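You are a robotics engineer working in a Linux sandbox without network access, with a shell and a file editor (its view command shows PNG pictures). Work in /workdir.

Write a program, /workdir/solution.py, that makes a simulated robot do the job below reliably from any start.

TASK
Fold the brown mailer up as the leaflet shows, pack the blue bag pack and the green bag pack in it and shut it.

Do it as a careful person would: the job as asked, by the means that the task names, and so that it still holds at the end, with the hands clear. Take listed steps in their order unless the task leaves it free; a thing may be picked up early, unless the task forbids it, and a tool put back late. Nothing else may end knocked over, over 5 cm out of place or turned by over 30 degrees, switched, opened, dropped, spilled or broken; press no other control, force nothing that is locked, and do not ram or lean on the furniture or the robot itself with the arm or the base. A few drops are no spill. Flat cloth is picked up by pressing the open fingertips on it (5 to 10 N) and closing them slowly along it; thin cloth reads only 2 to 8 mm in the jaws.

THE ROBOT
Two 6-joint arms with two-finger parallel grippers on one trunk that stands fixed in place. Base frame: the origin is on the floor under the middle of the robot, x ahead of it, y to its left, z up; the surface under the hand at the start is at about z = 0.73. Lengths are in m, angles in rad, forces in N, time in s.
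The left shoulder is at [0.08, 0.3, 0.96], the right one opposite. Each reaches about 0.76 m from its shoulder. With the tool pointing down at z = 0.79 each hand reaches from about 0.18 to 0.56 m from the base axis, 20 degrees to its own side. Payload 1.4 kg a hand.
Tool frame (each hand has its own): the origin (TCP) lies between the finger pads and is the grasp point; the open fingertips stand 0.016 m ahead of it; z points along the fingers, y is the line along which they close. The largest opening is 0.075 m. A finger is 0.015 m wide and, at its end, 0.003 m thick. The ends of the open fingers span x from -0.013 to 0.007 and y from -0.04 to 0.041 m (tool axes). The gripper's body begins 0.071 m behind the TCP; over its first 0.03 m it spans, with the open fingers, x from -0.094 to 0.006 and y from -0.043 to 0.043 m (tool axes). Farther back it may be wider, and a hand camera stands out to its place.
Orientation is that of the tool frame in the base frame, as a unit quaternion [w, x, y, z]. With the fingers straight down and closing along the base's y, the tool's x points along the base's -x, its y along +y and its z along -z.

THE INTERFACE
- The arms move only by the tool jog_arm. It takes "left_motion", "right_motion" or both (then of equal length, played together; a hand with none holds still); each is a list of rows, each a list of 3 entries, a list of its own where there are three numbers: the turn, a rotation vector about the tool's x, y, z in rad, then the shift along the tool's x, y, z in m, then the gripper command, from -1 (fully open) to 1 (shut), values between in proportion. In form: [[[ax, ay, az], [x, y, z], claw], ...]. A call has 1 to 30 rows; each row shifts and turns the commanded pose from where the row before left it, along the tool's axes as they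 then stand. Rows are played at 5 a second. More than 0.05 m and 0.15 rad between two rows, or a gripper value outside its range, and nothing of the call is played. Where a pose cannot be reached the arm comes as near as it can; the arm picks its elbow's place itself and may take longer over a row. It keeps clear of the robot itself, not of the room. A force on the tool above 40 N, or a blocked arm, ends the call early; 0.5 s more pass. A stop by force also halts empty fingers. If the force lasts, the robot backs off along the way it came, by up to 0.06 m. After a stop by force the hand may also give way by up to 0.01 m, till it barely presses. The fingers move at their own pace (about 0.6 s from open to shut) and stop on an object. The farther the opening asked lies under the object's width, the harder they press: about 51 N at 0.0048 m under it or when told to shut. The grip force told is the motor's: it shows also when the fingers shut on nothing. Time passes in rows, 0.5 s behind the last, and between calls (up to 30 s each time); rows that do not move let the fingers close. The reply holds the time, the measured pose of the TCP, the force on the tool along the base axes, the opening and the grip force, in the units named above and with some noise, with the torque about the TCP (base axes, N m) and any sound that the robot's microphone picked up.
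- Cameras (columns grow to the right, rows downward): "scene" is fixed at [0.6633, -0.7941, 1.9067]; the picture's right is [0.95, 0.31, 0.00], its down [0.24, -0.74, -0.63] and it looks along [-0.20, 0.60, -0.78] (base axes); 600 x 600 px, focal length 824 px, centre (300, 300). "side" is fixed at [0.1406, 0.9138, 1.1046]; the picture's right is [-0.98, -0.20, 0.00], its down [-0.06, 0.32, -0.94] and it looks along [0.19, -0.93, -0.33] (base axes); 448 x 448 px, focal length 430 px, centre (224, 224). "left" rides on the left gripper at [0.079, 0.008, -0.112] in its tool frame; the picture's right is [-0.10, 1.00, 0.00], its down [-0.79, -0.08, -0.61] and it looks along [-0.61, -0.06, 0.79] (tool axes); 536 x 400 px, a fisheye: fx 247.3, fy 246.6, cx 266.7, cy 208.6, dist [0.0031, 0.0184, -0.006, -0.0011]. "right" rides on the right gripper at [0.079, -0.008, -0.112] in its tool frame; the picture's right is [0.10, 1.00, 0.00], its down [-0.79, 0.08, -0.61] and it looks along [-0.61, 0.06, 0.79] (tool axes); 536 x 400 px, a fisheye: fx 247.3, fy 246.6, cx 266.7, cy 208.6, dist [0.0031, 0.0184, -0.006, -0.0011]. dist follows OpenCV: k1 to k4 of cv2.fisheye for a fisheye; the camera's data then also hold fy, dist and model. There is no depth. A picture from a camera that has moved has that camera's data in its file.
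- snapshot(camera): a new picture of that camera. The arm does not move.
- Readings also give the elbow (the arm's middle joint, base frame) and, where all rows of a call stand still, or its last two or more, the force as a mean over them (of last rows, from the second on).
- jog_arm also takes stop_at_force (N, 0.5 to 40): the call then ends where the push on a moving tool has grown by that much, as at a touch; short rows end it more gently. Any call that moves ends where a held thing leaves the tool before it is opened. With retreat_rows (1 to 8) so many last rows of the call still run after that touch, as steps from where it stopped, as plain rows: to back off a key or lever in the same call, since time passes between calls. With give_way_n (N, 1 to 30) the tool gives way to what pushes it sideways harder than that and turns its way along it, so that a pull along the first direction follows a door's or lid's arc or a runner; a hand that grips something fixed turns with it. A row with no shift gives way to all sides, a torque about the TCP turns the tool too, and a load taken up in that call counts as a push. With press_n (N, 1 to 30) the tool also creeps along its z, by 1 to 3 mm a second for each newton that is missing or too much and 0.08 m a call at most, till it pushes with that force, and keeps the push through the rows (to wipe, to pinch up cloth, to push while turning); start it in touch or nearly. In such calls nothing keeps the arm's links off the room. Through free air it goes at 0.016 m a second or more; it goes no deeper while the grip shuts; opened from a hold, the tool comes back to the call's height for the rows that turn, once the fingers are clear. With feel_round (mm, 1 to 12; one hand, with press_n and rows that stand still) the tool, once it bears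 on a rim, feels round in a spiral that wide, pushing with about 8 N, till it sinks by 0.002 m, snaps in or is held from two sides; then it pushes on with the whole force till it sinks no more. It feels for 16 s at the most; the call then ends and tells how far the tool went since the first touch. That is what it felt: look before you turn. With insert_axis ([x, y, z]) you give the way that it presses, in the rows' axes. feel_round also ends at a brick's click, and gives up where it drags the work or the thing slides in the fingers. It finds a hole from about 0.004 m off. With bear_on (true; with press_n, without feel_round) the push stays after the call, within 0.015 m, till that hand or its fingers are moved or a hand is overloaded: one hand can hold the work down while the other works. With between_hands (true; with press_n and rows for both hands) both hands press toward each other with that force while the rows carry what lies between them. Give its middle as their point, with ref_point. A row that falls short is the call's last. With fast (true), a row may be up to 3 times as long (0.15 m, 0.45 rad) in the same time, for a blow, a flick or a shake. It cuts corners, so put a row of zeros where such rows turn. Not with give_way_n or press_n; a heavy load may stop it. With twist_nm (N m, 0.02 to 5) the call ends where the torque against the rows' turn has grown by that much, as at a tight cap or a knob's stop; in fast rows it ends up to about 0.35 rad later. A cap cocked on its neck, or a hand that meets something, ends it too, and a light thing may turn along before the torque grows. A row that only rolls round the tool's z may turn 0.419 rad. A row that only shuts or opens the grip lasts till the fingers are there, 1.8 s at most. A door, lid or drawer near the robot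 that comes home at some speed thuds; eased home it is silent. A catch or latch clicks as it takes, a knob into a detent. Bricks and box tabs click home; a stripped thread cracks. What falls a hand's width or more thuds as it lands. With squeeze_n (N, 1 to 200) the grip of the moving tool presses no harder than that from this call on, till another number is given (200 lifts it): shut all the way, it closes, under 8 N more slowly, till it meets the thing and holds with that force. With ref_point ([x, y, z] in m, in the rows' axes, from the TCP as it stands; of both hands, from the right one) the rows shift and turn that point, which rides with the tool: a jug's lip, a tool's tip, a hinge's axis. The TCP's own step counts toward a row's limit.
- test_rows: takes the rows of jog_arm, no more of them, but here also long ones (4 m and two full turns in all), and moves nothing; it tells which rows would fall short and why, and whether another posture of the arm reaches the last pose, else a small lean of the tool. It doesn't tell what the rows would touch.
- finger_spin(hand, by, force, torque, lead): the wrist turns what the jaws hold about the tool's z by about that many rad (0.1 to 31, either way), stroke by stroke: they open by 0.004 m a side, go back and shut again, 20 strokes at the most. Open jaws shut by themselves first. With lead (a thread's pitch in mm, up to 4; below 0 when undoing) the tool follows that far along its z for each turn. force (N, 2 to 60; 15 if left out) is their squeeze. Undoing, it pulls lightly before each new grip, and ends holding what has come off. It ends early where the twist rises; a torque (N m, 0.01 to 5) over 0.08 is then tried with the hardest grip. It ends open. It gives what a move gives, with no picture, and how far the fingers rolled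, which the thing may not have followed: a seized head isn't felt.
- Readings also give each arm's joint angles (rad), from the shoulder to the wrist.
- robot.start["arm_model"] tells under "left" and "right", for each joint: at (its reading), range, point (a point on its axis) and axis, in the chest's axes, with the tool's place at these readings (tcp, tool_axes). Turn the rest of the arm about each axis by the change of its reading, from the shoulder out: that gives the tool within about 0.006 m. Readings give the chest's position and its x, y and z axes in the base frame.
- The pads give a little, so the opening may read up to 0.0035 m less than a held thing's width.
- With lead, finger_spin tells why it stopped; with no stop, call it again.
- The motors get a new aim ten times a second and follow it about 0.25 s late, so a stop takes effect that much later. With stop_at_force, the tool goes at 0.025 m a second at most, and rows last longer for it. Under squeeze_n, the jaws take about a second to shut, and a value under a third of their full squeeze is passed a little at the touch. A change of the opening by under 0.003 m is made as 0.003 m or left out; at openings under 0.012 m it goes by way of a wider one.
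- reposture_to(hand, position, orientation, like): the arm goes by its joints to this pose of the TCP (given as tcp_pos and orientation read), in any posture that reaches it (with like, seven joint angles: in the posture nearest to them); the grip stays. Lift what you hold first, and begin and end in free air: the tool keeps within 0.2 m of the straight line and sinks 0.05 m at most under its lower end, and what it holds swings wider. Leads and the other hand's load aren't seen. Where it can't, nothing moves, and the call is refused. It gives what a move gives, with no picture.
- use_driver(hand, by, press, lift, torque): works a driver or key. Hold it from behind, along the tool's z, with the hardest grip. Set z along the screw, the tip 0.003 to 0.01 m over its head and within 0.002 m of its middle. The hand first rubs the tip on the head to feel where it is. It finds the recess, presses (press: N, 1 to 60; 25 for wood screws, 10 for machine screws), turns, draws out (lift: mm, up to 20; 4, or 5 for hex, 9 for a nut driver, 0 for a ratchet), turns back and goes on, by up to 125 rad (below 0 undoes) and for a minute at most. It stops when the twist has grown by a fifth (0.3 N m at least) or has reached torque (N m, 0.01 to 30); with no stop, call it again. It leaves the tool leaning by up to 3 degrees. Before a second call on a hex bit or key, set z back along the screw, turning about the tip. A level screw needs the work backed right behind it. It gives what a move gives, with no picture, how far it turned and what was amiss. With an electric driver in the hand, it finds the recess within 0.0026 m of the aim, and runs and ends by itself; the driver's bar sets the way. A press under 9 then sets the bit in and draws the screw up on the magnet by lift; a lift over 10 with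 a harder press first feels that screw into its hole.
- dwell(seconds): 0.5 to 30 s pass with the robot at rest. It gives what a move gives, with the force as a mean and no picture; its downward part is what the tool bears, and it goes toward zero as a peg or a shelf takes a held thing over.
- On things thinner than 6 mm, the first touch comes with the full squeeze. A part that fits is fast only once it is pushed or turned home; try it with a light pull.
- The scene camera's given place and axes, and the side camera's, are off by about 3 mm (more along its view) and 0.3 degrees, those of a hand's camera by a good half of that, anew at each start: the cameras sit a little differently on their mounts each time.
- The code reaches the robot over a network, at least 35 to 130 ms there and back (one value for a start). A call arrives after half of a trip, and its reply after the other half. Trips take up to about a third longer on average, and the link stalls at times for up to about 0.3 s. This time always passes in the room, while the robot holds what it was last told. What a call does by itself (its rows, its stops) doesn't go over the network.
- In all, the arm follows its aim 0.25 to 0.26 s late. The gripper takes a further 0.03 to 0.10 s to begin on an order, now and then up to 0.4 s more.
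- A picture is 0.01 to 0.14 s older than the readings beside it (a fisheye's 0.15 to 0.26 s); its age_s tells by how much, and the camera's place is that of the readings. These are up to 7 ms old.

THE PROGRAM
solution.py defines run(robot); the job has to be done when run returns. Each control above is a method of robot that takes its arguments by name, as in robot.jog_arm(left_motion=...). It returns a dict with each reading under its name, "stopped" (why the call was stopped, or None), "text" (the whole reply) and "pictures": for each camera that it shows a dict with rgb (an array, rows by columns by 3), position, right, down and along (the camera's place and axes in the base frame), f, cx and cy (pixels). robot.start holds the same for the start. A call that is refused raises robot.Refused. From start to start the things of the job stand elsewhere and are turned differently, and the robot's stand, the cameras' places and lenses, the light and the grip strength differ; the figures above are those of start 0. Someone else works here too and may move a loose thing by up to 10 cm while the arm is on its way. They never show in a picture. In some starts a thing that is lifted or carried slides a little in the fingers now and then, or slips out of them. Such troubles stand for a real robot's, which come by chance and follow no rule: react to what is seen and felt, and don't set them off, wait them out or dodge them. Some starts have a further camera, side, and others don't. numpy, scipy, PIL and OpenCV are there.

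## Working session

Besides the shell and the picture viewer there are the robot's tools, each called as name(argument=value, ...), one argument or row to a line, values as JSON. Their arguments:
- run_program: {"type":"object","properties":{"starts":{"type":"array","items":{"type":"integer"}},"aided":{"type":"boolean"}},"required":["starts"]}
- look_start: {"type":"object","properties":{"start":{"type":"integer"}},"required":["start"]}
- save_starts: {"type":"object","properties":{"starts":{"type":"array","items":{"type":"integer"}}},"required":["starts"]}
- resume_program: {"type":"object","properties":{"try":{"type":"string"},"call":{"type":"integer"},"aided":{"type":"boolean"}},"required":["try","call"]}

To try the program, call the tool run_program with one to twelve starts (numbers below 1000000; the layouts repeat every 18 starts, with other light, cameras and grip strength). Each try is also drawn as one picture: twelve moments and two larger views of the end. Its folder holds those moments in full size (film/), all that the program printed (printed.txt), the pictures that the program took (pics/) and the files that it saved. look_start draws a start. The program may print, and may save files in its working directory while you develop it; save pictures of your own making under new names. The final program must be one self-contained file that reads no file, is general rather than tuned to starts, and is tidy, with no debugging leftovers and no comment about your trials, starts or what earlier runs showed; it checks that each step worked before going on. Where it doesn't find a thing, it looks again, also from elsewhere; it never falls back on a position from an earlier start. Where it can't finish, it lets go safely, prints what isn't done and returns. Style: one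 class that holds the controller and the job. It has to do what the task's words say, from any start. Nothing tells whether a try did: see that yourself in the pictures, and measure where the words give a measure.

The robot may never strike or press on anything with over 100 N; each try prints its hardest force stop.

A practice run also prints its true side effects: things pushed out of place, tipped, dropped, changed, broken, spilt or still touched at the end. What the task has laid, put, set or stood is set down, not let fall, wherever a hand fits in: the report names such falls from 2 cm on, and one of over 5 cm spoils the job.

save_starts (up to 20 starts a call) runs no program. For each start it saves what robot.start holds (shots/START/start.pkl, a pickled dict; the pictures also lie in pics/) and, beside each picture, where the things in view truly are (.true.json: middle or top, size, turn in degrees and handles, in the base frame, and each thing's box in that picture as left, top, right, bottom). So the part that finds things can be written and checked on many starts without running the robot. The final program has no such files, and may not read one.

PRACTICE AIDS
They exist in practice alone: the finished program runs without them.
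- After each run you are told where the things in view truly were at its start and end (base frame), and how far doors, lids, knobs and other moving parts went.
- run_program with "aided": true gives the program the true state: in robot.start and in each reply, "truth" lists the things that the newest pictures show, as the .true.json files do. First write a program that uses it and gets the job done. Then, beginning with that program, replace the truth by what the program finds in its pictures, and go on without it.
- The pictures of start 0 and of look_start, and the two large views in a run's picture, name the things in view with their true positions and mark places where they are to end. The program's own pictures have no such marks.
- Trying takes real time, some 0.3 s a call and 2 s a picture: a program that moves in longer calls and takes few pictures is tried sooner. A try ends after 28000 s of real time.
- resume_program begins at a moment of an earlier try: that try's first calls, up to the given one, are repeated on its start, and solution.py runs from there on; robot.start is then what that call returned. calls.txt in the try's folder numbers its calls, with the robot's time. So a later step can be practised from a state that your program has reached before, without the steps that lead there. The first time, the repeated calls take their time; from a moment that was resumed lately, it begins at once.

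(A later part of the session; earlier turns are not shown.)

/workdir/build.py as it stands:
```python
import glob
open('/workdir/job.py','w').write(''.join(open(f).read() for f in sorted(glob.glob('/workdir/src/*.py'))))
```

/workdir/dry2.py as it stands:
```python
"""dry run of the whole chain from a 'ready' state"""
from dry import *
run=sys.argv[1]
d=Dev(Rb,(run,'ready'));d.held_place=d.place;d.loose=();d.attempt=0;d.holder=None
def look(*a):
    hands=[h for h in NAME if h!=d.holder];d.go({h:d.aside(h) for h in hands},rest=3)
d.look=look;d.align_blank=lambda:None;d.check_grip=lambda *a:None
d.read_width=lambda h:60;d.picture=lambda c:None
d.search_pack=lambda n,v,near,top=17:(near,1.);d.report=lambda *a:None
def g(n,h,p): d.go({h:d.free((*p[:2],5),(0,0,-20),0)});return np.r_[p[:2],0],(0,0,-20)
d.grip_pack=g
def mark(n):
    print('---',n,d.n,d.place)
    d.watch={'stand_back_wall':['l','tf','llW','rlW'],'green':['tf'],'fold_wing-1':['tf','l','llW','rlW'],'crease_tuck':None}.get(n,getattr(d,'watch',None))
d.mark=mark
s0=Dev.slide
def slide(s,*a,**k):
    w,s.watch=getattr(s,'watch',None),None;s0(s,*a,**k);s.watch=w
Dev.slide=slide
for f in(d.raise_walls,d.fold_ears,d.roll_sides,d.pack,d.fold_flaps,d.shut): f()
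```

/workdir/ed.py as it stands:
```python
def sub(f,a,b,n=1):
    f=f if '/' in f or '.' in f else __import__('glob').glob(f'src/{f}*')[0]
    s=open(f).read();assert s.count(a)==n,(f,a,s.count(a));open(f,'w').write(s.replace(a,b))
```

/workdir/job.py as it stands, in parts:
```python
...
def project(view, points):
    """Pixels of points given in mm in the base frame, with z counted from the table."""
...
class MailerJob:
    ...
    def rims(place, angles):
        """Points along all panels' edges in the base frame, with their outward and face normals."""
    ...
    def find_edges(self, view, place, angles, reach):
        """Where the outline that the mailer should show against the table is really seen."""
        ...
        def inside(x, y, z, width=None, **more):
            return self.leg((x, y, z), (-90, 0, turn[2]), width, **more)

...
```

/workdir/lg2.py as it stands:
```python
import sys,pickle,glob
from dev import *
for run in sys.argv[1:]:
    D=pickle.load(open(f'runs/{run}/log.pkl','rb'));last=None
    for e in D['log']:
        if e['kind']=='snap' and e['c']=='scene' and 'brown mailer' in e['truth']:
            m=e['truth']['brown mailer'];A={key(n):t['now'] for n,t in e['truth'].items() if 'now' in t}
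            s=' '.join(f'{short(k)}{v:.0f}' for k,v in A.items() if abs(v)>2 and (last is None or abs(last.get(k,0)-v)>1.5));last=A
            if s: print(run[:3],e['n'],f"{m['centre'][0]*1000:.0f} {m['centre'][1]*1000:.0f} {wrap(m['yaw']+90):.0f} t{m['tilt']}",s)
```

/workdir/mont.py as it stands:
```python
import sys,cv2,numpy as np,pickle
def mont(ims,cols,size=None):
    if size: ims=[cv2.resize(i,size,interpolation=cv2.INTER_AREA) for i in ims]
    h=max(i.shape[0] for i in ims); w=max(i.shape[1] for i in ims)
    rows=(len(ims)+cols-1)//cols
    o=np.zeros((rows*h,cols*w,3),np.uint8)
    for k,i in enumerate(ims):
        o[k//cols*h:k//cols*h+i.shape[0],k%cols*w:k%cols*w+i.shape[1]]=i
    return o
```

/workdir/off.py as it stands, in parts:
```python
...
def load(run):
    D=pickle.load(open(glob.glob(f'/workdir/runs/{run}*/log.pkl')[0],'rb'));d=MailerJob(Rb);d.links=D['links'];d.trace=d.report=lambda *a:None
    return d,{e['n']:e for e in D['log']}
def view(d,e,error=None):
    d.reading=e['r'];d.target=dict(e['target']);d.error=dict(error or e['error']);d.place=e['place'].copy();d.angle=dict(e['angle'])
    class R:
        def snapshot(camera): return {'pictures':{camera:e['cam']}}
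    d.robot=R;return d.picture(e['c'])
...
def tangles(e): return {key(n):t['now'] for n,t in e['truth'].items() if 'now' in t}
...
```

```bash
cd /workdir; python - <<'E'
from ed import sub
sub('7',"top, turn = 20 + 17 * level, (0, 0, -30)","top, turn = 20 + 17 * level, (0, 0, -20)")
sub('7',"[inside(-2, 0, 45, pace=10), inside(-1, 0, top - 11, pace=8)]","[inside(-4, 0, 45, pace=10), inside(-4, 0, top - 11, pace=8)]")
sub('7',"[inside(-1, 0, top - 11, 61, rows=4), inside(-2, 0, 50, pace=8)]","[inside(-4, 0, top - 11, 61, rows=4), inside(-4, 0, 50, pace=8)]")
E
python build.py; python -m pyflakes job.py 2>/dev/null | head; python -c "import solution"
```

```text
(no output)
```

run_program(
  starts=[2,3,9,12],
  aided=true,
)

```text
start 2: the program ran to its end; ended at 260 s after 208 calls; force stops 0; side effects: none; picture: runs/055_start2/film.png
truly, at the start (base frame, m): brown mailer middle [0.435, -0.049, 0.731], turned -158.0 degrees; blue bag pack middle [0.552, 0.258, 0.738], turned -71.0 degrees; brown mailer inside top [0.437, -0.052, 0.733], turned -158.0 degrees; green bag pack middle [0.317, -0.287, 0.738], turned -96.0 degrees; brown mailer right back ear middle [0.361, -0.167, 0.731], turned to 0.0 degrees (shut 90.0, open 0.0); brown mailer right lid wing middle [0.402, -0.241, 0.731], turned to 0.0 degrees (shut 90.0, open 0.0); brown mailer right wall top middle [0.291, -0.107, 0.731], turned to 0.0 degrees (shut 90.0, open 0.0); brown mailer right outer wall middle [0.321, -0.095, 0.731], turned to -0.0 degrees (shut 90.0, open 0.0); brown mailer right inner wall middle [0.261, -0.119, 0.731], turned to 0.0 degrees (shut 90.0, open 0.0); brown mailer back wall middle [0.467, -0.126, 0.731], turned to -0.0 degrees (shut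 90.0, open 0.0); brown mailer lid middle [0.498, -0.202, 0.731], turned to -0.0 degrees (shut 90.0, open 0.0); brown mailer right front ear middle [0.299, -0.015, 0.731], turned to -0.0 degrees (shut 90.0, open 0.0); brown mailer tuck flap middle [0.527, -0.274, 0.731], turned to -0.0 degrees (shut 90.0, open 0.0); brown mailer front wall middle [0.404, 0.029, 0.731], turned to 0.0 degrees (shut 90.0, open 0.0); brown mailer left lid wing middle [0.594, -0.163, 0.731], turned to 0.0 degrees (shut 90.0, open 0.0); brown mailer left back ear middle [0.571, -0.082, 0.731], turned to 0.0 degrees (shut 90.0, open 0.0)
truly, at the end (base frame, m): brown mailer middle [0.435, -0.049, 0.731], turned -158.0 degrees; blue bag pack middle [0.408, 0.467, 0.738], turned 1.0 degrees; brown mailer inside top [0.437, -0.052, 0.733], turned -158.0 degrees; green bag pack middle [0.274, -0.249, 0.757], turned -91.0 degrees; brown mailer right lid wing middle [0.402, -0.241, 0.731], turned to 0.0 degrees (shut 90.0, open 0.0); brown mailer right back ear middle [0.361, -0.167, 0.731], turned to 0.0 degrees (shut 90.0, open 0.0); brown mailer tuck flap middle [0.527, -0.274, 0.731], turned to -0.0 degrees (shut 90.0, open 0.0); brown mailer lid middle [0.498, -0.202, 0.731], turned to -0.0 degrees (shut 90.0, open 0.0); brown mailer right inner wall middle [0.261, -0.119, 0.731], turned to 0.0 degrees (shut 90.0, open 0.0); brown mailer right wall top middle [0.291, -0.107, 0.731], turned to 0.0 degrees (shut 90.0, open 0.0); brown mailer right outer wall middle [0.321, -0.095, 0.731], turned to -0.0 degrees (shut 90.0, open 0.0); brown mailer back wall middle [0.467, -0.126, 0.731], turned to -0.0 degrees (shut 90.0, open 0.0); brown mailer left lid wing middle [0.594, -0.163, 0.731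], turned to 0.0 degrees (shut 90.0, open 0.0); brown mailer right front ear middle [0.299, -0.015, 0.731], turned to -0.0 degrees (shut 90.0, open 0.0); brown mailer front wall middle [0.404, 0.029, 0.731], turned to 0.0 degrees (shut 90.0, open 0.0); brown mailer left front ear middle [0.51, 0.07, 0.731], turned to -0.0 degrees (shut 90.0, open 0.0)
truly, parts that move: brown mailer right back ear turns from 90 (shut) to 0 (open) degrees: 0 at the start, 0 to 0 on the way, 0 at the end; brown mailer right lid wing turns from 90 (shut) to 0 (open) degrees: 0 at the start, 0 to 0 on the way, 0 at the end; brown mailer right wall top turns from 90 (shut) to 0 (open) degrees: 0 at the start, 0 to 0 on the way, 0 at the end; brown mailer right outer wall turns from 90 (shut) to 0 (open) degrees: -0 at the start, -0 to -0 on the way, -0 at the end; brown mailer right inner wall turns from 90 (shut) to 0 (open) degrees: 0 at the start, 0 to 0 on the way, 0 at the end; brown mailer back wall turns from 90 (shut) to 0 (open) degrees: -0 at the start, -0 to -0 on the way, -0 at the end; brown mailer lid turns from 90 (shut) to 0 (open) degrees: -0 at the start, -0 to -0 on the way, -0 at the end; brown mailer right front ear turns from 90 (shut) to 0 (open) degrees: -0 at the start, -0 to -0 on the way, -0 at the end
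Setback: the green pack is not found.
Setback: the green pack is not found.
Setback: the green pack is not found.
Setback: the green pack is not found.
Setback: the green pack is not found.
Stopped, because the green pack is not found. Not done: lay the work out; raise the front and back walls; fold the ears in; roll the side walls over; put the packs in; fold the wings and the tuck flap; shut the lid.

start 3: the program ran to its end; ended at 673 s after 277 calls; force stops 0; side effects: none; picture: runs/055_start3/film.png
truly, at the start (base frame, m): brown mailer middle [0.485, -0.023, 0.731], turned -90.0 degrees; blue bag pack middle [0.484, 0.349, 0.738], turned 135.0 degrees; brown mailer inside top [0.489, -0.023, 0.733], turned -90.0 degrees; green bag pack middle [0.613, -0.371, 0.738], turned -159.0 degrees; brown mailer left front ear middle [0.404, 0.091, 0.731], turned to -0.0 degrees (shut 90.0, open 0.0); brown mailer front wall middle [0.402, -0.023, 0.731], turned to 0.0 degrees (shut 90.0, open 0.0); brown mailer left wall top middle [0.486, 0.133, 0.731], turned to 0.0 degrees (shut 90.0, open 0.0); brown mailer left outer wall middle [0.486, 0.1, 0.731], turned to -0.0 degrees (shut 90.0, open 0.0); brown mailer left inner wall middle [0.486, 0.165, 0.731], turned to 0.0 degrees (shut 90.0, open 0.0); brown mailer left back ear middle [0.568, 0.09, 0.731], turned to 0.0 degrees (shut 90.0, open 0.0); brown mailer right front ear middle [0.403, -0.137, 0.731], turned to -0.0 degrees (shut 90.0, open 0.0); brown mailer back wall middle [0.569, -0.023, 0.731], turned to -0.0 degrees (shut 90.0, open 0.0); brown mailer right outer wall middle [0.485, -0.146, 0.731], turned to -0.0 degrees (shut 90.0, open 0.0); brown mailer left lid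 wing middle [0.652, 0.08, 0.731], turned to 0.0 degrees (shut 90.0, open 0.0); brown mailer right wall top middle [0.485, -0.179, 0.731], turned to 0.0 degrees (shut 90.0, open 0.0); brown mailer right back ear middle [0.567, -0.137, 0.731], turned to 0.0 degrees (shut 90.0, open 0.0)
truly, at the end (base frame, m): brown mailer middle [0.457, -0.007, 0.731], turned -93.0 degrees; blue bag pack middle [0.433, 0.463, 0.738], turned -179.0 degrees; brown mailer inside top [0.461, -0.007, 0.733], turned -93.0 degrees; green bag pack middle [0.437, -0.469, 0.738], turned 179.0 degrees; brown mailer right inner wall middle [0.447, -0.195, 0.732], turned to 0.1 degrees (shut 90.0, open 0.0); brown mailer left inner wall middle [0.467, 0.181, 0.732], turned to 0.3 degrees (shut 90.0, open 0.0); brown mailer right wall top middle [0.448, -0.163, 0.732], turned to 0.0 degrees (shut 90.0, open 0.0); brown mailer right front ear middle [0.392, -0.117, 0.759], turned to -8.2 degrees (shut 90.0, open 0.0); brown mailer left wall top middle [0.465, 0.148, 0.732], turned to 0.3 degrees (shut 90.0, open 0.0); brown mailer right outer wall middle [0.45, -0.13, 0.732], turned to 0.4 degrees (shut 90.0, open 0.0); brown mailer left front ear middle [0.429, 0.086, 0.761], turned to 86.5 degrees (shut 90.0, open 0.0); brown mailer right lid wing middle [0.533, -0.115, 0.84], turned to -0.9 degrees (shut 90.0, open 0.0); brown mailer left outer wall middle [0.463, 0.116, 0.732], turned to 0.2 degrees (shut 90.0, open 0.0); brown mailer right back ear middle [0.512, -0.124, 0.759], turned to -1.3 degrees (shut 90.0, open 0.0); brown mailer left lid wing middle [0.544, 0.092, 0.84], turned to 1.2 degrees (shut 90.0, open 0.0); brown mailer left back ear middle [0.499, 0.081, 0.765], turned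 to 89.4 degrees (shut 90.0, open 0.0)
truly, parts that move: brown mailer left front ear turns from 90 (shut) to 0 (open) degrees: -0 at the start, -19.2 to 145.1 on the way, 86.5 at the end; brown mailer front wall turns from 90 (shut) to 0 (open) degrees: 0 at the start, 0 to 144.9 on the way, 86.7 at the end; brown mailer left wall top turns from 90 (shut) to 0 (open) degrees: 0 at the start, -0.1 to 0.3 on the way, 0.3 at the end; brown mailer left outer wall turns from 90 (shut) to 0 (open) degrees: -0 at the start, -0 to 2.7 on the way, 0.2 at the end; brown mailer left inner wall turns from 90 (shut) to 0 (open) degrees: 0 at the start, 0 to 0.3 on the way, 0.3 at the end; brown mailer left back ear turns from 90 (shut) to 0 (open) degrees: 0 at the start, -1.2 to 149.7 on the way, 89.4 at the end; brown mailer right front ear turns from 90 (shut) to 0 (open) degrees: -0 at the start, -19.2 to 0.9 on the way, -8.2 at the end; brown mailer back wall turns from 90 (shut) to 0 (open) degrees: -0 at the start, -0.1 to 142.6 on the way, 75.3 at the end
Setback: the front wall is not in the jaws.
Setback: the front wall is not in the jaws.
Setback: the front wall is not in the jaws.
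Setback: the front wall is not in the jaws.
Setback: the front wall is not in the jaws.
Stopped, because the panel ('front ear', -1) does not stay folded. Not done: fold the ears in; roll the side walls over; put the packs in; fold the wings and the tuck flap; shut the lid.

start 9: the program ran to its end; ended at 942 s after 348 calls; force stops 0; side effects: none; picture: runs/055_start9/film.png
truly, at the start (base frame, m): brown mailer middle [0.533, -0.047, 0.731], turned 47.0 degrees; blue bag pack middle [0.489, 0.256, 0.738], turned -22.0 degrees; brown mailer inside top [0.53, -0.045, 0.733], turned 47.0 degrees; green bag pack middle [0.354, -0.359, 0.738], turned 30.0 degrees; brown mailer tuck flap middle [0.354, 0.117, 0.731], turned to -0.0 degrees (shut 90.0, open 0.0); brown mailer left inner wall middle [0.406, -0.186, 0.731], turned to 0.0 degrees (shut 90.0, open 0.0); brown mailer lid middle [0.411, 0.065, 0.731], turned to -0.0 degrees (shut 90.0, open 0.0); brown mailer left wall top middle [0.427, -0.162, 0.731], turned to 0.0 degrees (shut 90.0, open 0.0); brown mailer left lid wing middle [0.341, -0.011, 0.731], turned to 0.0 degrees (shut 90.0, open 0.0); brown mailer left outer wall middle [0.45, -0.138, 0.731], turned to -0.0 degrees (shut 90.0, open 0.0); brown mailer left back ear middle [0.396, -0.076, 0.731], turned to 0.0 degrees (shut 90.0, open 0.0); brown mailer right lid wing middle [0.481, 0.141, 0.731], turned to 0.0 degrees (shut 90.0, open 0.0); brown mailer left front ear middle [0.516, -0.187, 0.731], turned to -0.0 degrees (shut 90.0, open 0.0); brown mailer back wall middle [0.471, 0.009, 0.731], turned to -0.0 degrees (shut 90.0, open 0.0); brown mailer right back ear middle [0.549, 0.092, 0.731], turned to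 0.0 degrees (shut 90.0, open 0.0); brown mailer front wall middle [0.594, -0.104, 0.731], turned to 0.0 degrees (shut 90.0, open 0.0)
truly, at the end (base frame, m): brown mailer middle [0.435, 0.015, 0.731], turned -88.0 degrees; blue bag pack middle [0.408, 0.471, 0.738], turned 1.0 degrees; brown mailer inside top [0.439, 0.015, 0.733], turned -88.0 degrees; green bag pack middle [0.411, -0.455, 0.738], turned -1.0 degrees; brown mailer left inner wall middle [0.428, 0.203, 0.732], turned to -0.0 degrees (shut 90.0, open 0.0); brown mailer right inner wall middle [0.44, -0.133, 0.781], turned to 55.1 degrees (shut 90.0, open 0.0); brown mailer left wall top middle [0.429, 0.171, 0.732], turned to 0.3 degrees (shut 90.0, open 0.0); brown mailer right wall top middle [0.441, -0.138, 0.75], turned to 31.5 degrees (shut 90.0, open 0.0); brown mailer left front ear middle [0.4, 0.107, 0.761], turned to 80.5 degrees (shut 90.0, open 0.0); brown mailer left outer wall middle [0.431, 0.138, 0.732], turned to 0.3 degrees (shut 90.0, open 0.0); brown mailer left lid wing middle [0.504, 0.121, 0.842], turned to -1.2 degrees (shut 90.0, open 0.0); brown mailer right outer wall middle [0.44, -0.107, 0.74], turned to 15.9 degrees (shut 90.0, open 0.0); brown mailer right front ear middle [0.407, -0.078, 0.761], turned to 85.9 degrees (shut 90.0, open 0.0); brown mailer right lid wing middle [0.51, -0.086, 0.842], turned to 1.4 degrees (shut 90.0, open 0.0); brown mailer left back ear middle [0.467, 0.106, 0.763], turned to 89.9 degrees (shut 90.0, open 0.0); brown mailer right back ear middle [0.473, -0.074, 0.763], turned to 90.2 degrees (shut 90.0, open 0.0)
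truly, parts that move: brown mailer tuck flap turns from 90 (shut) to 0 (open) degrees: -0 at the start, -0 to -0 on the way, 0 at the end; brown mailer left inner wall turns from 90 (shut) to 0 (open) degrees: 0 at the start, 0 to 0 on the way, -0 at the end; brown mailer lid turns from 90 (shut) to 0 (open) degrees: -0 at the start, -1 to 0.5 on the way, 0.2 at the end; brown mailer left wall top turns from 90 (shut) to 0 (open) degrees: 0 at the start, 0 to 0.3 on the way, 0.3 at the end; brown mailer left lid wing turns from 90 (shut) to 0 (open) degrees: 0 at the start, -1.5 to 1.3 on the way, -1.2 at the end; brown mailer left outer wall turns from 90 (shut) to 0 (open) degrees: -0 at the start, -0 to 9.5 on the way, 0.3 at the end; brown mailer left back ear turns from 90 (shut) to 0 (open) degrees: 0 at the start, -8.4 to 150.8 on the way, 89.9 at the end; brown mailer right lid wing turns from 90 (shut) to 0 (open) degrees: 0 at the start, -4.4 to 2.9 on the way, 1.4 at the end
Stopped, because the panel ('outer', -1) does not stay folded. Not done: roll the side walls over; put the packs in; fold the wings and the tuck flap; shut the lid.

start 12: the program ran to its end; ended at 166 s after 125 calls; force stops 0; side effects: none; picture: runs/055_start12/film.png
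truly, at the start (base frame, m): brown mailer middle [0.422, 0.109, 0.731], turned 19.0 degrees; blue bag pack middle [0.526, 0.44, 0.738], turned -21.0 degrees; brown mailer inside top [0.421, 0.113, 0.733], turned 19.0 degrees; green bag pack middle [0.292, -0.182, 0.738], turned 158.0 degrees; brown mailer left front ear middle [0.341, -0.006, 0.731], turned to -0.0 degrees (shut 90.0, open 0.0); brown mailer left inner wall middle [0.244, 0.048, 0.731], turned to 0.0 degrees (shut 90.0, open 0.0); brown mailer left wall top middle [0.275, 0.058, 0.731], turned to 0.0 degrees (shut 90.0, open 0.0); brown mailer left outer wall middle [0.306, 0.069, 0.731], turned to -0.0 degrees (shut 90.0, open 0.0); brown mailer front wall middle [0.449, 0.03, 0.731], turned to 0.0 degrees (shut 90.0, open 0.0); brown mailer left back ear middle [0.288, 0.15, 0.731], turned to 0.0 degrees (shut 90.0, open 0.0); brown mailer tuck flap middle [0.342, 0.339, 0.731], turned to -0.0 degrees (shut 90.0, open 0.0); brown mailer back wall middle [0.395, 0.188, 0.731], turned to -0.0 degrees (shut 90.0, open 0.0); brown mailer left lid wing middle [0.27, 0.232, 0.731], turned to 0.0 degrees (shut 90.0, open 0.0); brown mailer lid middle [0.368, 0.266, 0.731], turned to -0.0 degrees (shut 90.0, open 0.0); brown mailer right front ear middle [0.556, 0.068, 0.731], turned to -0.0 degrees (shut 90.0, open 0.0); brown mailer right lid wing middle [0.466, 0.3, 0.731], turned to 0.0 degrees (shut 90.0, open 0.0)
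truly, at the end (base frame, m): brown mailer middle [0.422, 0.109, 0.731], turned 19.0 degrees; blue bag pack middle [0.373, 0.466, 0.738], turned 1.0 degrees; brown mailer inside top [0.421, 0.113, 0.733], turned 19.0 degrees; green bag pack middle [0.292, -0.182, 0.738], turned 158.0 degrees; brown mailer tuck flap middle [0.342, 0.339, 0.731], turned to -0.0 degrees (shut 90.0, open 0.0); brown mailer lid middle [0.368, 0.266, 0.731], turned to -0.0 degrees (shut 90.0, open 0.0); brown mailer left lid wing middle [0.27, 0.232, 0.731], turned to 0.0 degrees (shut 90.0, open 0.0); brown mailer right lid wing middle [0.466, 0.3, 0.731], turned to 0.0 degrees (shut 90.0, open 0.0); brown mailer back wall middle [0.395, 0.188, 0.731], turned to -0.0 degrees (shut 90.0, open 0.0); brown mailer left back ear middle [0.288, 0.15, 0.731], turned to 0.0 degrees (shut 90.0, open 0.0); brown mailer right back ear middle [0.503, 0.224, 0.731], turned to 0.0 degrees (shut 90.0, open 0.0); brown mailer left outer wall middle [0.306, 0.069, 0.731], turned to -0.0 degrees (shut 90.0, open 0.0); brown mailer right outer wall middle [0.538, 0.149, 0.731], turned to -0.0 degrees (shut 90.0, open 0.0); brown mailer left wall top middle [0.275, 0.058, 0.731], turned to 0.0 degrees (shut 90.0, open 0.0); brown mailer right wall top middle [0.569, 0.16, 0.731], turned to 0.0 degrees (shut 90.0, open 0.0); brown mailer left inner wall middle [0.244, 0.048, 0.731], turned to 0.0 degrees (shut 90.0, open 0.0)
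truly, parts that move: brown mailer left front ear turns from 90 (shut) to 0 (open) degrees: -0 at the start, -0 to -0 on the way, -0 at the end; brown mailer left inner wall turns from 90 (shut) to 0 (open) degrees: 0 at the start, 0 to 0 on the way, 0 at the end; brown mailer left wall top turns from 90 (shut) to 0 (open) degrees: 0 at the start, 0 to 0 on the way, 0 at the end; brown mailer left outer wall turns from 90 (shut) to 0 (open) degrees: -0 at the start, -0 to -0 on the way, -0 at the end; brown mailer front wall turns from 90 (shut) to 0 (open) degrees: 0 at the start, 0 to 0 on the way, 0 at the end; brown mailer left back ear turns from 90 (shut) to 0 (open) degrees: 0 at the start, 0 to 0 on the way, 0 at the end; brown mailer tuck flap turns from 90 (shut) to 0 (open) degrees: -0 at the start, -0 to -0 on the way, -0 at the end; brown mailer back wall turns from 90 (shut) to 0 (open) degrees: -0 at the start, -0 to -0 on the way, -0 at the end
Setback: right hand out of reach, approached as far as the arm can.
Setback: right hand out of reach, approached as far as the arm can.
Setback: right hand out of reach, approached as far as the arm can.
Setback: right hand out of reach, approached as far as the arm can.
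Setback: right hand out of reach, approached as far as the arm can.
Stopped, because right hand out of reach, approached as far as the arm can. Not done: lay the work out; raise the front and back walls; fold the ears in; roll the side walls over; put the packs in; fold the wings and the tuck flap; shut the lid.
```

```bash
cd /workdir; for s in 2 12; do echo == $s; grep -v camera runs/055_start$s/full.txt | cut -c1-200 | head -24; done
```

```text
== 2
[2] blank [431.4 -51.6 -68. ] 0.99 99 err [-3.6 -2.6  0. ]
[4] blank [431.  -52.1 -67.9] 0.98 151 err [-4.  -3.1  0.1]
[22] blank [431.6 -51.7 -68. ] 0.97 110 err [-3.4 -2.7  0. ]
[24] pack blue [544. 252. 108.] 0.59 err [-8. -6. -1.]
[25] pack blue [ 404. -156.   66.] 0.16 err [ 32. -54. -43.]
[27] pack blue [464. 504.  54.] 0.16 err [-88.  66. -55.]
[28] pack blue [ 404. -156.   66.] 0.15 err [ 32. -54. -43.]
[30] pack blue [544. 252. 108.] 0.72 err [-8. -6. -1.]
[32] near blue [549. 257. 108.] 0.91 err [-3. -1. -1.]
[34] gripped l[-243.8  222.7    3.4] F[-0.6 -4.4  1.4] w54.0 | [435 -49 -68] z-0 t0 
[35] aside l[-492.6  169.6    3.8] F[-0.2 -0.5  5.4] w54.0 | [435 -49 -68] z-0 t0 
[37] laid blue [407.5 467.5   0. ] 0.93 err [-0.5  0.5 -1. ]
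[39] pack green [ 316. -292.   90.] 0.60 err [-1. -5.  6.]
[40] pack green [ 316. -288.   90.] 0.72 err [-1. -1.  6.]
[42] near green [ 312. -292.   84.] 0.76 err [-5. -5.  0.]
[44] gripped r[ 170.5 -219.4   14.9] F[ 2.5 -0.  15.3] w49.2 | [435 -49 -68] z-0 t0 
[45] aside r[ 373.3 -179.8    1.1] F[-0.1  1.   4. ] w0.0 | [435 -49 -68] z-0 t0 
[47] laid green [ 467.5 -412.5   20. ] -0.21 err [ 16.5  16.5 -69. ]
[49] pack green [ 276. -256.   90.] 0.20 err [ 5. -7.  1.]
[50] pack green [ 272. -248.   90.] 0.72 err [1. 1. 1.]
[52] near green [ 266.5 -253.5   90. ] 0.74 err [-4.5 -4.5  1. ]
[54] gripped r[ 122.3 -237.3    0.7] F[ 0.7  1.8 -1.5] w44.8 | [435 -49 -68] z-0 t0 
[57] near green [ 264.  -206.5   70. ] 0.14 err [-10.   42.5 -19. ]
[59] pack green [ 256. -236.  102.] 0.15 err [-18.  13.  13.]
== 12
[2] blank [416.2 109.1 108.6] 0.98 207 err [-5.8  0.1 -0.4]
[20] blank [416.2 109.1 108.6] 0.98 210 err [-5.8  0.1 -0.4]
[22] pack blue [528. 432. 156.] 0.63 err [ 2. -8. -3.]
[24] near blue [527. 440. 158.] 0.89 err [ 1.  0. -1.]
[26] gripped l[ 281.5 -208.9    7.7] F[-0.6  1.5  2.7] w53.8 | [422 109 109] z-0 t0 
[27] aside l[355.2 -69.4   6.8] F[-1.7  2.5 10.4] w53.8 | [422 109 109] z-0 t0 
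[29] laid blue [374.1 466.    0. ] 0.91 err [ 1.1  0.  -1. ]
[31] pack green [ 284. -176.  156.] 0.53 err [-8.  6. -2.]
[32] pack green [ 280. -188.  156.] 0.68 err [-12.  -6.  -2.]
STOP 33 None [('right hand out of reach, approached as far as the arm can', "row 9 (row 9: the arm would meet the robot's body; short by 0.027 m and 0.07 rad)")]
[33] WITHDRAW right hand out of reach, approached as far as the arm can
STOP 41 None [('right hand out of reach, approached as far as the arm can', "row 1 (row 1: the arm would meet the robot's body; short by 0.011 m and 0.035 rad)")]
[47] look [416.6 108.7 108.6] 0.65 626 err [-5.4 -0.3 -0.4] t0 
[49] pack green [ 288. -176.  156.] 0.43 err [-4.  6. -2.]
[50] pack green [ 280. -188.  156.] 0.68 err [-12.  -6.  -2.]
STOP 51 None [('right hand out of reach, approached as far as the arm can', "row 9 (row 9: the arm would meet the robot's body; short by 0.023 m and 0.07 rad)")]
[51] WITHDRAW right hand out of reach, approached as far as the arm can
STOP 59 None [('right hand out of reach, approached as far as the arm can', "row 2 (row 2: the arm would meet the robot's body; short by 0.005 m and 0.0 rad)")]
[65] look [416.6 108.7 108.6] 0.79 626 err [-5.4 -0.3 -0.4] t0 
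[67] pack green [ 284. -176.  156.] 0.59 err [-8.  6. -2.]
[68] pack green [ 280. -188.  156.] 0.68 err [-12.  -6.  -2.]
STOP 69 None [('right hand out of reach, approached as far as the arm can', "row 9 (row 9: the arm would meet the robot's body; short by 0.031 m and 0.087 rad)")]
[69] WITHDRAW right hand out of reach, approached as far as the arm can
STOP 77 None [('right hand out of reach, approached as far as the arm can', "row 1 (row 1: the arm would meet the robot's body; short by 0.011 m and 0.035 rad)")]
```

```bash
cd /workdir; for s in 3; do echo == $s; grep -v -E "camera|blank|pack|near|laid" runs/055_start$s/full.txt | sed -E 's/ F\[[^]]*\]//g' | cut -c1-190 | head -48; done
```

```text
== 3
[29] gripped l[ -3.3 373.1   3.3] w53.9 | [485 -23   0] z-0 t0 
[30] aside l[-56.3 487.5   2. ] w53.9 | [485 -23   0] z-0 t0 
[38] gripped r[ 125.8 -352.8    4.7] w54.3 | [485 -23   0] z-0 t0 
[39] aside r[ -52.2 -449.1    2.6] w54.1 | [485 -23   0] z-0 t0 
MARK ready 98 t=205.6
[107] pinch r[-86.5  47.7   4.8] w59.0 | [463  32 -60] z-0 t0 front=9
[109] wedge l[-88.8 -67.4  13.1] w26.4 | [464  27 -61] z0 t0 front=8
[110] grip front wall l[-92.2 -67.8   7.6] w4.6 | [463  26 -62] z0 t0 front=12
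[121] look [466.4  30.2 -90.9] 0.90 484 err [-1.6  1.2  0.1] t0 front=46(49)
MARK start_front_wall 121 t=259.6
[123] grip front wall l[-75.  -25.5  27. ] w2.6 | [472  25 -91] z0 t0 front=45
[128] swung l[ 53.2 -31.8 147.6] w2.6 r[ 71.7 -19.4  -1.5] w0.0 | [ 461   16 -102] z54 t82 back=82 front=14 Lo=2 Ro=2
[131] grip front wall l[-74.9 -26.4  30.3] w2.6 | [ 467   65 -103] z0 t1 back=37 front=50
[134] look [ 467.4   64.4 -102.7] 0.77 332 err [-0.6  0.4  0.3] t0 back=31(38)
MARK start_back_wall 134 t=316.7
[137] grip front wall l[-59.5 -27.4  40.3] w2.4 | [ 476   68 -101] z0 t0 back=38 front=91 Lfe=-8 Rfe=-8
[141] look [476.9  95.7 -40. ] 0.91 430 err [-0.1  0.7 -0. ] t0 front=84(84) back=38(38)
MARK stand_front_wall 141 t=356.1
[142] grip back ear r[ 79.7 120.8  21.9] w2.0 | [477  95 -40] z-0 t0 back=39 front=84 Lfe=-8 Rfe=-8
[147] over r[ 21.2 124.1  17.1] w3.3 | [430 129  -3] z10 t7 back=143 front=88 Lfe=-8 Rbe=-10 Rfe=-8 Ro=7
[154] look [431.8   1.3  -1.3] 0.88 641 err [ 0.8  2.3 -0.3] t0 front=83(86) back=84(84)
MARK stand_back_wall 154 t=420.2
[157] grip front wall r[-59.7  46.9  33.1] w2.4 | [430   4   1] z0 t0 back=83 front=82 Lfe=-8 Rfe=-8
[162] look [433.4  -0.6   1.8] 0.95 323 err [ 0.4 -0.6 -0.2] t0 front=78(89) back=82(82)
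[164] ear l[-31.6  72.   16.1] w0.0 | [434  -1   1] z0 t0 back=82 front=89 Lfe=142 Rfe=-8
[169] look [434.7   0.5   1. ] 0.97 331 err [0.7 1.5 0. ] t0 front=72(89) back=82(82) Lfe=88(87)
MARK fold_ear1-1 169 t=474.9
[171] ear l[35.8 66.4 17.4] w0.0 | [434  -1   1] z-0 t0 back=76 front=89 Lbe=147 Lfe=87 Rfe=-8
[176] look [435.9   0.2   1.1] 0.84 362 err [1.9 1.2 0.1] t0 front=69(89) back=76(75) Lbe=88(90)
MARK fold_ear11 176 t=517.9
[182] look [433.4   1.2   1.2] 0.88 684 err [0.4 2.2 0.2] t0 front=71(87) back=75(75)
[185] grip front wall l[-66.1  47.9  29.9] w0.0 | [439  -3   0] z-0 t0 back=75 front=87 Lbe=89 Lfe=87 Rfe=-8
[185] WITHDRAW the front wall is not in the jaws
[199] look [440.9  -0.4  -0.2] 0.89 653 err [-0.1  1.6 -0.2] t0 front=69(87) back=76(75) Rfe=-3(-8)
[202] grip front wall l[-65.7  47.7  30.2] w0.0 | [446  -4  -1] z-0 t0 back=75 front=87 Lbe=89 Lfe=87 Rfe=-8
[202] WITHDRAW the front wall is not in the jaws
[216] look [446.9  -1.5  -1.5] 0.89 652 err [-0.1  2.5 -0.5] t0 front=67(87) back=75(75) Rfe=2(-8)
[219] grip front wall l[-69.1  49.2  28. ] w0.0 | [451  -6  -2] z-0 t0 back=75 front=87 Lbe=89 Lfe=87 Rfe=-8
[219] WITHDRAW the front wall is not in the jaws
[233] look [451.1  -2.5  -2. ] 0.86 644 err [ 0.1  3.5 -0. ] t0 front=64(87) back=75(75) Rfe=9(-8)
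[236] grip front wall l[-68.4  48.6  28.9] w0.0 | [454  -6  -2] z-0 t0 back=75 front=87 Lbe=89 Lfe=86 Rfe=-8
[236] WITHDRAW the front wall is not in the jaws
[250] look [453.1  -2.6  -2.6] 0.91 642 err [-0.9  3.4  0.4] t0 front=65(87) back=75(75) Rfe=10(-8)
[253] grip front wall l[-69.3  49.3  27.4] w0.0 | [456  -7  -3] z-0 t0 back=75 front=87 Lbe=89 Lfe=86 Rfe=-8
[253] WITHDRAW the front wall is not in the jaws
[267] look [456.4  -3.6  -3. ] 0.89 646 err [-0.6  3.4  0. ] t0 front=65(87) back=75(75) Rfe=13(-8)
[267] WITHDRAW the panel ('front ear', -1) does not stay folded
```

```bash
cd /workdir; for s in 9; do echo == $s; grep -v -E "camera|blank|pack|near|laid|MARK" runs/055_start$s/full.txt | sed -E 's/ F\[[^]]*\]//g; s/ L[bf]e=[0-9?]*//g' | cut -c1-170 | head -48; done
```

```text
== 9
[25] gripped l[ 239.4 -197.7    2.6] w53.9 | [533 -47 137] z-0 t0 
[26] aside l[ 449.6 -299.     3.8] w53.9 | [533 -47 137] z-0 t0 
[34] gripped r[-73.5 353.3   2. ] w54.0 | [533 -47 137] z-0 t0 
[35] aside r[-185.2  387.1    3.3] w54.0 | [533 -47 137] z-0 t0 
[96] pinch l[-81.5  47.1   6.2] w65.7 | [443 -44  67] z-0 t0 front=9
[98] wedge r[-87.4 -67.1  13. ] w26.3 | [443 -36  70] z-0 t0 front=8
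[99] grip front wall r[-90.3 -67.5   6.3] w4.2 | [442 -35  71] z0 t0 front=10
[110] look [439.8 -23.1  91. ] 0.81 655 err [-3.2 -6.1 -0. ] t0 front=48(48)
[112] grip front wall r[-71.  -23.4  27.5] w2.7 | [445  -9  92] z0 t0 front=47
[117] swung r[ 49.9 -27.5 144.5] w2.7 l[ 73.2 -20.1   0.3] w0.0 | [433 -12 103] z54 t80 back=80 front=17 Ro=2
[120] grip front wall r[-74.1 -23.7  28.9] w2.7 | [440 -59 104] z0 t1 back=37 front=49
[123] look [435.3 -66.5 104. ] 0.68 481 err [-4.7 -8.5 -0. ] t0 back=30(37)
[126] grip front wall r[-59.2 -28.4  39.1] w2.7 | [447 -63 103] z0 t0 back=37 front=90-8 Rfe=-8
[130] look [446.7 -93.9  40.1] 0.82 414 err [-5.3 -5.9 -0.9] t0 front=85(83) back=36(37)
[131] grip back ear l[ 82.  123.2  22.2] w2.0 | [452 -89  40] z0 t0 back=34 front=84-8 Rfe=-8
[136] over l[ 23.  117.6  24. ] w2.9 | [ 439 -133    3] z10 t6 back=142 front=88-8-8 Lo=6 Rfe=-8
[143] look [438.4 -10.9   4.9] 0.80 822 err [-1.6 -6.9 -0.1] t0 front=88(86) back=83(83)
[146] grip front wall r[-62.4  50.   32.6] w2.5 | [433  -3   5] z-0 t0 back=81 front=89-8 Rfe=-8
[151] look [430.2   6.2   2.6] 0.59 528 err [ 6.2 -4.8  2.6] t0 front=87(91) back=84(80)
[153] ear l[-33.   73.6  15.8] w0.0 | [425  11   0] z0 t0 back=80 front=91 Rfe=-8
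[158] look [431.2   6.2   2.7] 0.57 535 err [ 6.2 -4.8  2.7] t0 front=85(91) back=84(80)(81)
[160] ear l[31.2 69.3 11.3] w0.0 | [425  11   0] z-0 t0 back=76 front=91 Rfe=-8
[165] look [421.8   4.5  -0.3] 0.83 468 err [-3.2 -6.5 -0.3] t0 front=93(91) back=76(76)(90)
[171] look [422.1   3.7  -0.3] 0.75 774 err [-2.9 -7.3 -0.3] t0 front=89(87) back=76(76)
[174] grip front wall l[-53.2  50.5  33.6] w2.4 | [427  10   2] z-0 t0 back=76 front=90 Rfe=-8
[179] look [433.2  -0.6   0.8] 0.82 396 err [ 0.2 -4.6 -0.2] t0 front=87(90) back=76(76)
[181] ear r[-32.   70.4  17.3] w0.0 | [434   4   2] z0 t0 back=76 front=90 Rfe=142
[186] look [432.6  -0.2   1. ] 0.86 394 err [-1.4 -4.2 -0. ] t0 front=89(91) back=76(76) Rfe=88(86)
[188] ear r[37.8 66.3 17.8] w0.0 | [433   4   1] z0 t0 back=74 front=91 Rbe=147 Rfe=86
[193] look [431.2  -0.5   1. ] 0.86 427 err [-2.8 -5.5 -0. ] t0 front=91(91) back=74(74) Rbe=88(90)
[195] nudged r[65.5 75.2 43.4] w0.0 | [434   5   2] z0 t1 back=92 front=92 Rbe=90 Rfe=86 Rw=-4
[199] look [433.8   0.1   1.2] 0.88 565 err [-0.2 -4.9 -0.8] t0 front=88(91) back=83(83)
[203] under r[-11.6 189.2  26.5] w0.0 | [433  11   2] z0 t0 back=83 front=92 Rbe=90 Rfe=86 Ri=7 Ro=15 Rt=8
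[205] up r[-6.7 81.2 99.2] w30.7 | [433  11   2] z-0 t0 back=83? front=92 Rbe=90 Rfe=90 Ri=13 Ro=90 Rt=20
[209] over r[-3.3 83.7 26.7] w18.3 | [433  11   2] z-0 t0 back=83 front=91 Rbe=89 Rfe=90 Ri=96 Ro=89 Rt=75
[210] squeezed r[-4.5 84.2 20. ] w8.5 | [433  11   2] z0 t0 back=83 front=91 Rbe=90 Rfe=90 Ri=112 Ro=90 Rt=68
[212] stroked r[-8.9 88.1  6.5] w9.7 | [432   9   1] z0 t0 back=83 front=91 Rbe=90 Rfe=90 Ri=112 Ro=90 Rt=68
[213] squeezed r[-6.8 86.1 18.4] w8.4 | [432   9   1] z0 t0 back=83 front=92 Rbe=90 Rfe=90 Ri=116 Ro=90 Rt=63
[215] stroked r[-10.3  89.2   5. ] w9.7 | [431   8   1] z0 t0 back=83 front=91 Rbe=90 Rfe=90 Ri=112 Ro=90 Rt=68
[216] squeezed r[-7.4 86.  17.8] w8.4 | [431   8   1] z0 t0 back=82 front=92 Rbe=90 Rfe=90 Ri=117 Ro=90 Rt=63
[218] stroked r[-11.3  90.2   3.5] w9.7 | [430   7   0] z0 t0 back=82 front=91 Rbe=90 Rfe=90 Ri=112 Ro=90 Rt=68
[222] look [436.8   3.3   2.9] 0.58 525 err [ 6.8 -3.7  2.9] t0 front=85(92) back=84(81) Ro=61(52) Rt=80(42) Ri=99(69)
[224] nudged r[63.4 79.7 45.7] w0.0 | [431   8   1] z-0 t0 back=92 front=92 Rbe=89 Rfe=88 Ri=69 Rw=3 Ro=52 Rt=42
[228] look [431.9   3.7   1.3] 0.80 574 err [-0.1 -5.3 -0.7] t0 front=88(92) back=84(83) Rt=80(42) Ri=99(69)
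[232] under r[-11.1 186.   29.7] w0.0 | [433   9   2] z0 t0 back=83 front=92 Rbe=89 Rfe=88 Ri=69 Ro=51 Rt=42
[234] up r[-10.5  77.   98.3] w30.9 | [433   9   2] z0 t0 back=83? front=92 Rbe=89 Rfe=88 Ri=69 Ro=51 Rt=42
[238] over r[-5.6 98.3 23.4] w17.1 | [438  12   5] z0 t0 back=83 front=92 Rbe=89 Rfe=86 Ri=104 Ro=8 Rt=65
[239] squeezed r[-3.  89.6 20.2] w2.1 | [438  12   5] z0 t0 back=83 front=92 Rbe=90 Rfe=88 Ri=108 Ro=12 Rt=64
```

```bash
cd /workdir; cat > t4.py <<'E'
from off import *
run=sys.argv[1];D=pickle.load(open(f'/workdir/runs/{run}/log.pkl','rb'));d=MailerJob(Rb);d.links=D['links'];L={e['n']:e for e in D['log']}
ims=[]
for n in map(int,sys.argv[2:]):
    for k in range(n-2,n+1):
        e=L[k]
        if e['kind']!='snap': continue
        v=view(d,e);e2=L.get(n+1,e);pl,an=e2['place'],{**e2['angle'],**tangles(L[n])}
        im=v.lens['rgb'][:,:,::-1].copy()
        idx,sh,seen,nor,st=d.find_edges(v,pl,an,3);P=project(v,d.rims(pl,an)[0])
        im[v.clear<.5]//=2
        z=2;im=cv2.resize(im,None,fx=z,fy=z,interpolation=cv2.INTER_CUBIC)
        for p in P: cv2.circle(im,tuple(np.clip(p*z+.5,-9e3,9e3).astype(int).tolist()),1,(255,255,0),-1)
        for p,s in zip(seen,st): cv2.circle(im,tuple((p*z+.5).astype(int).tolist()),2,(0,255,0) if s else (0,0,255),-1)
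        c=(np.median(P,0)*z).astype(int);im=cv2.getRectSubPix(im,(560,520),tuple(map(float,c)));ims.append(im)
cv2.imwrite('v/a.png',mont(ims,3))
E
python t4.py 055_start3 176 182
```

```text
(no output)
```

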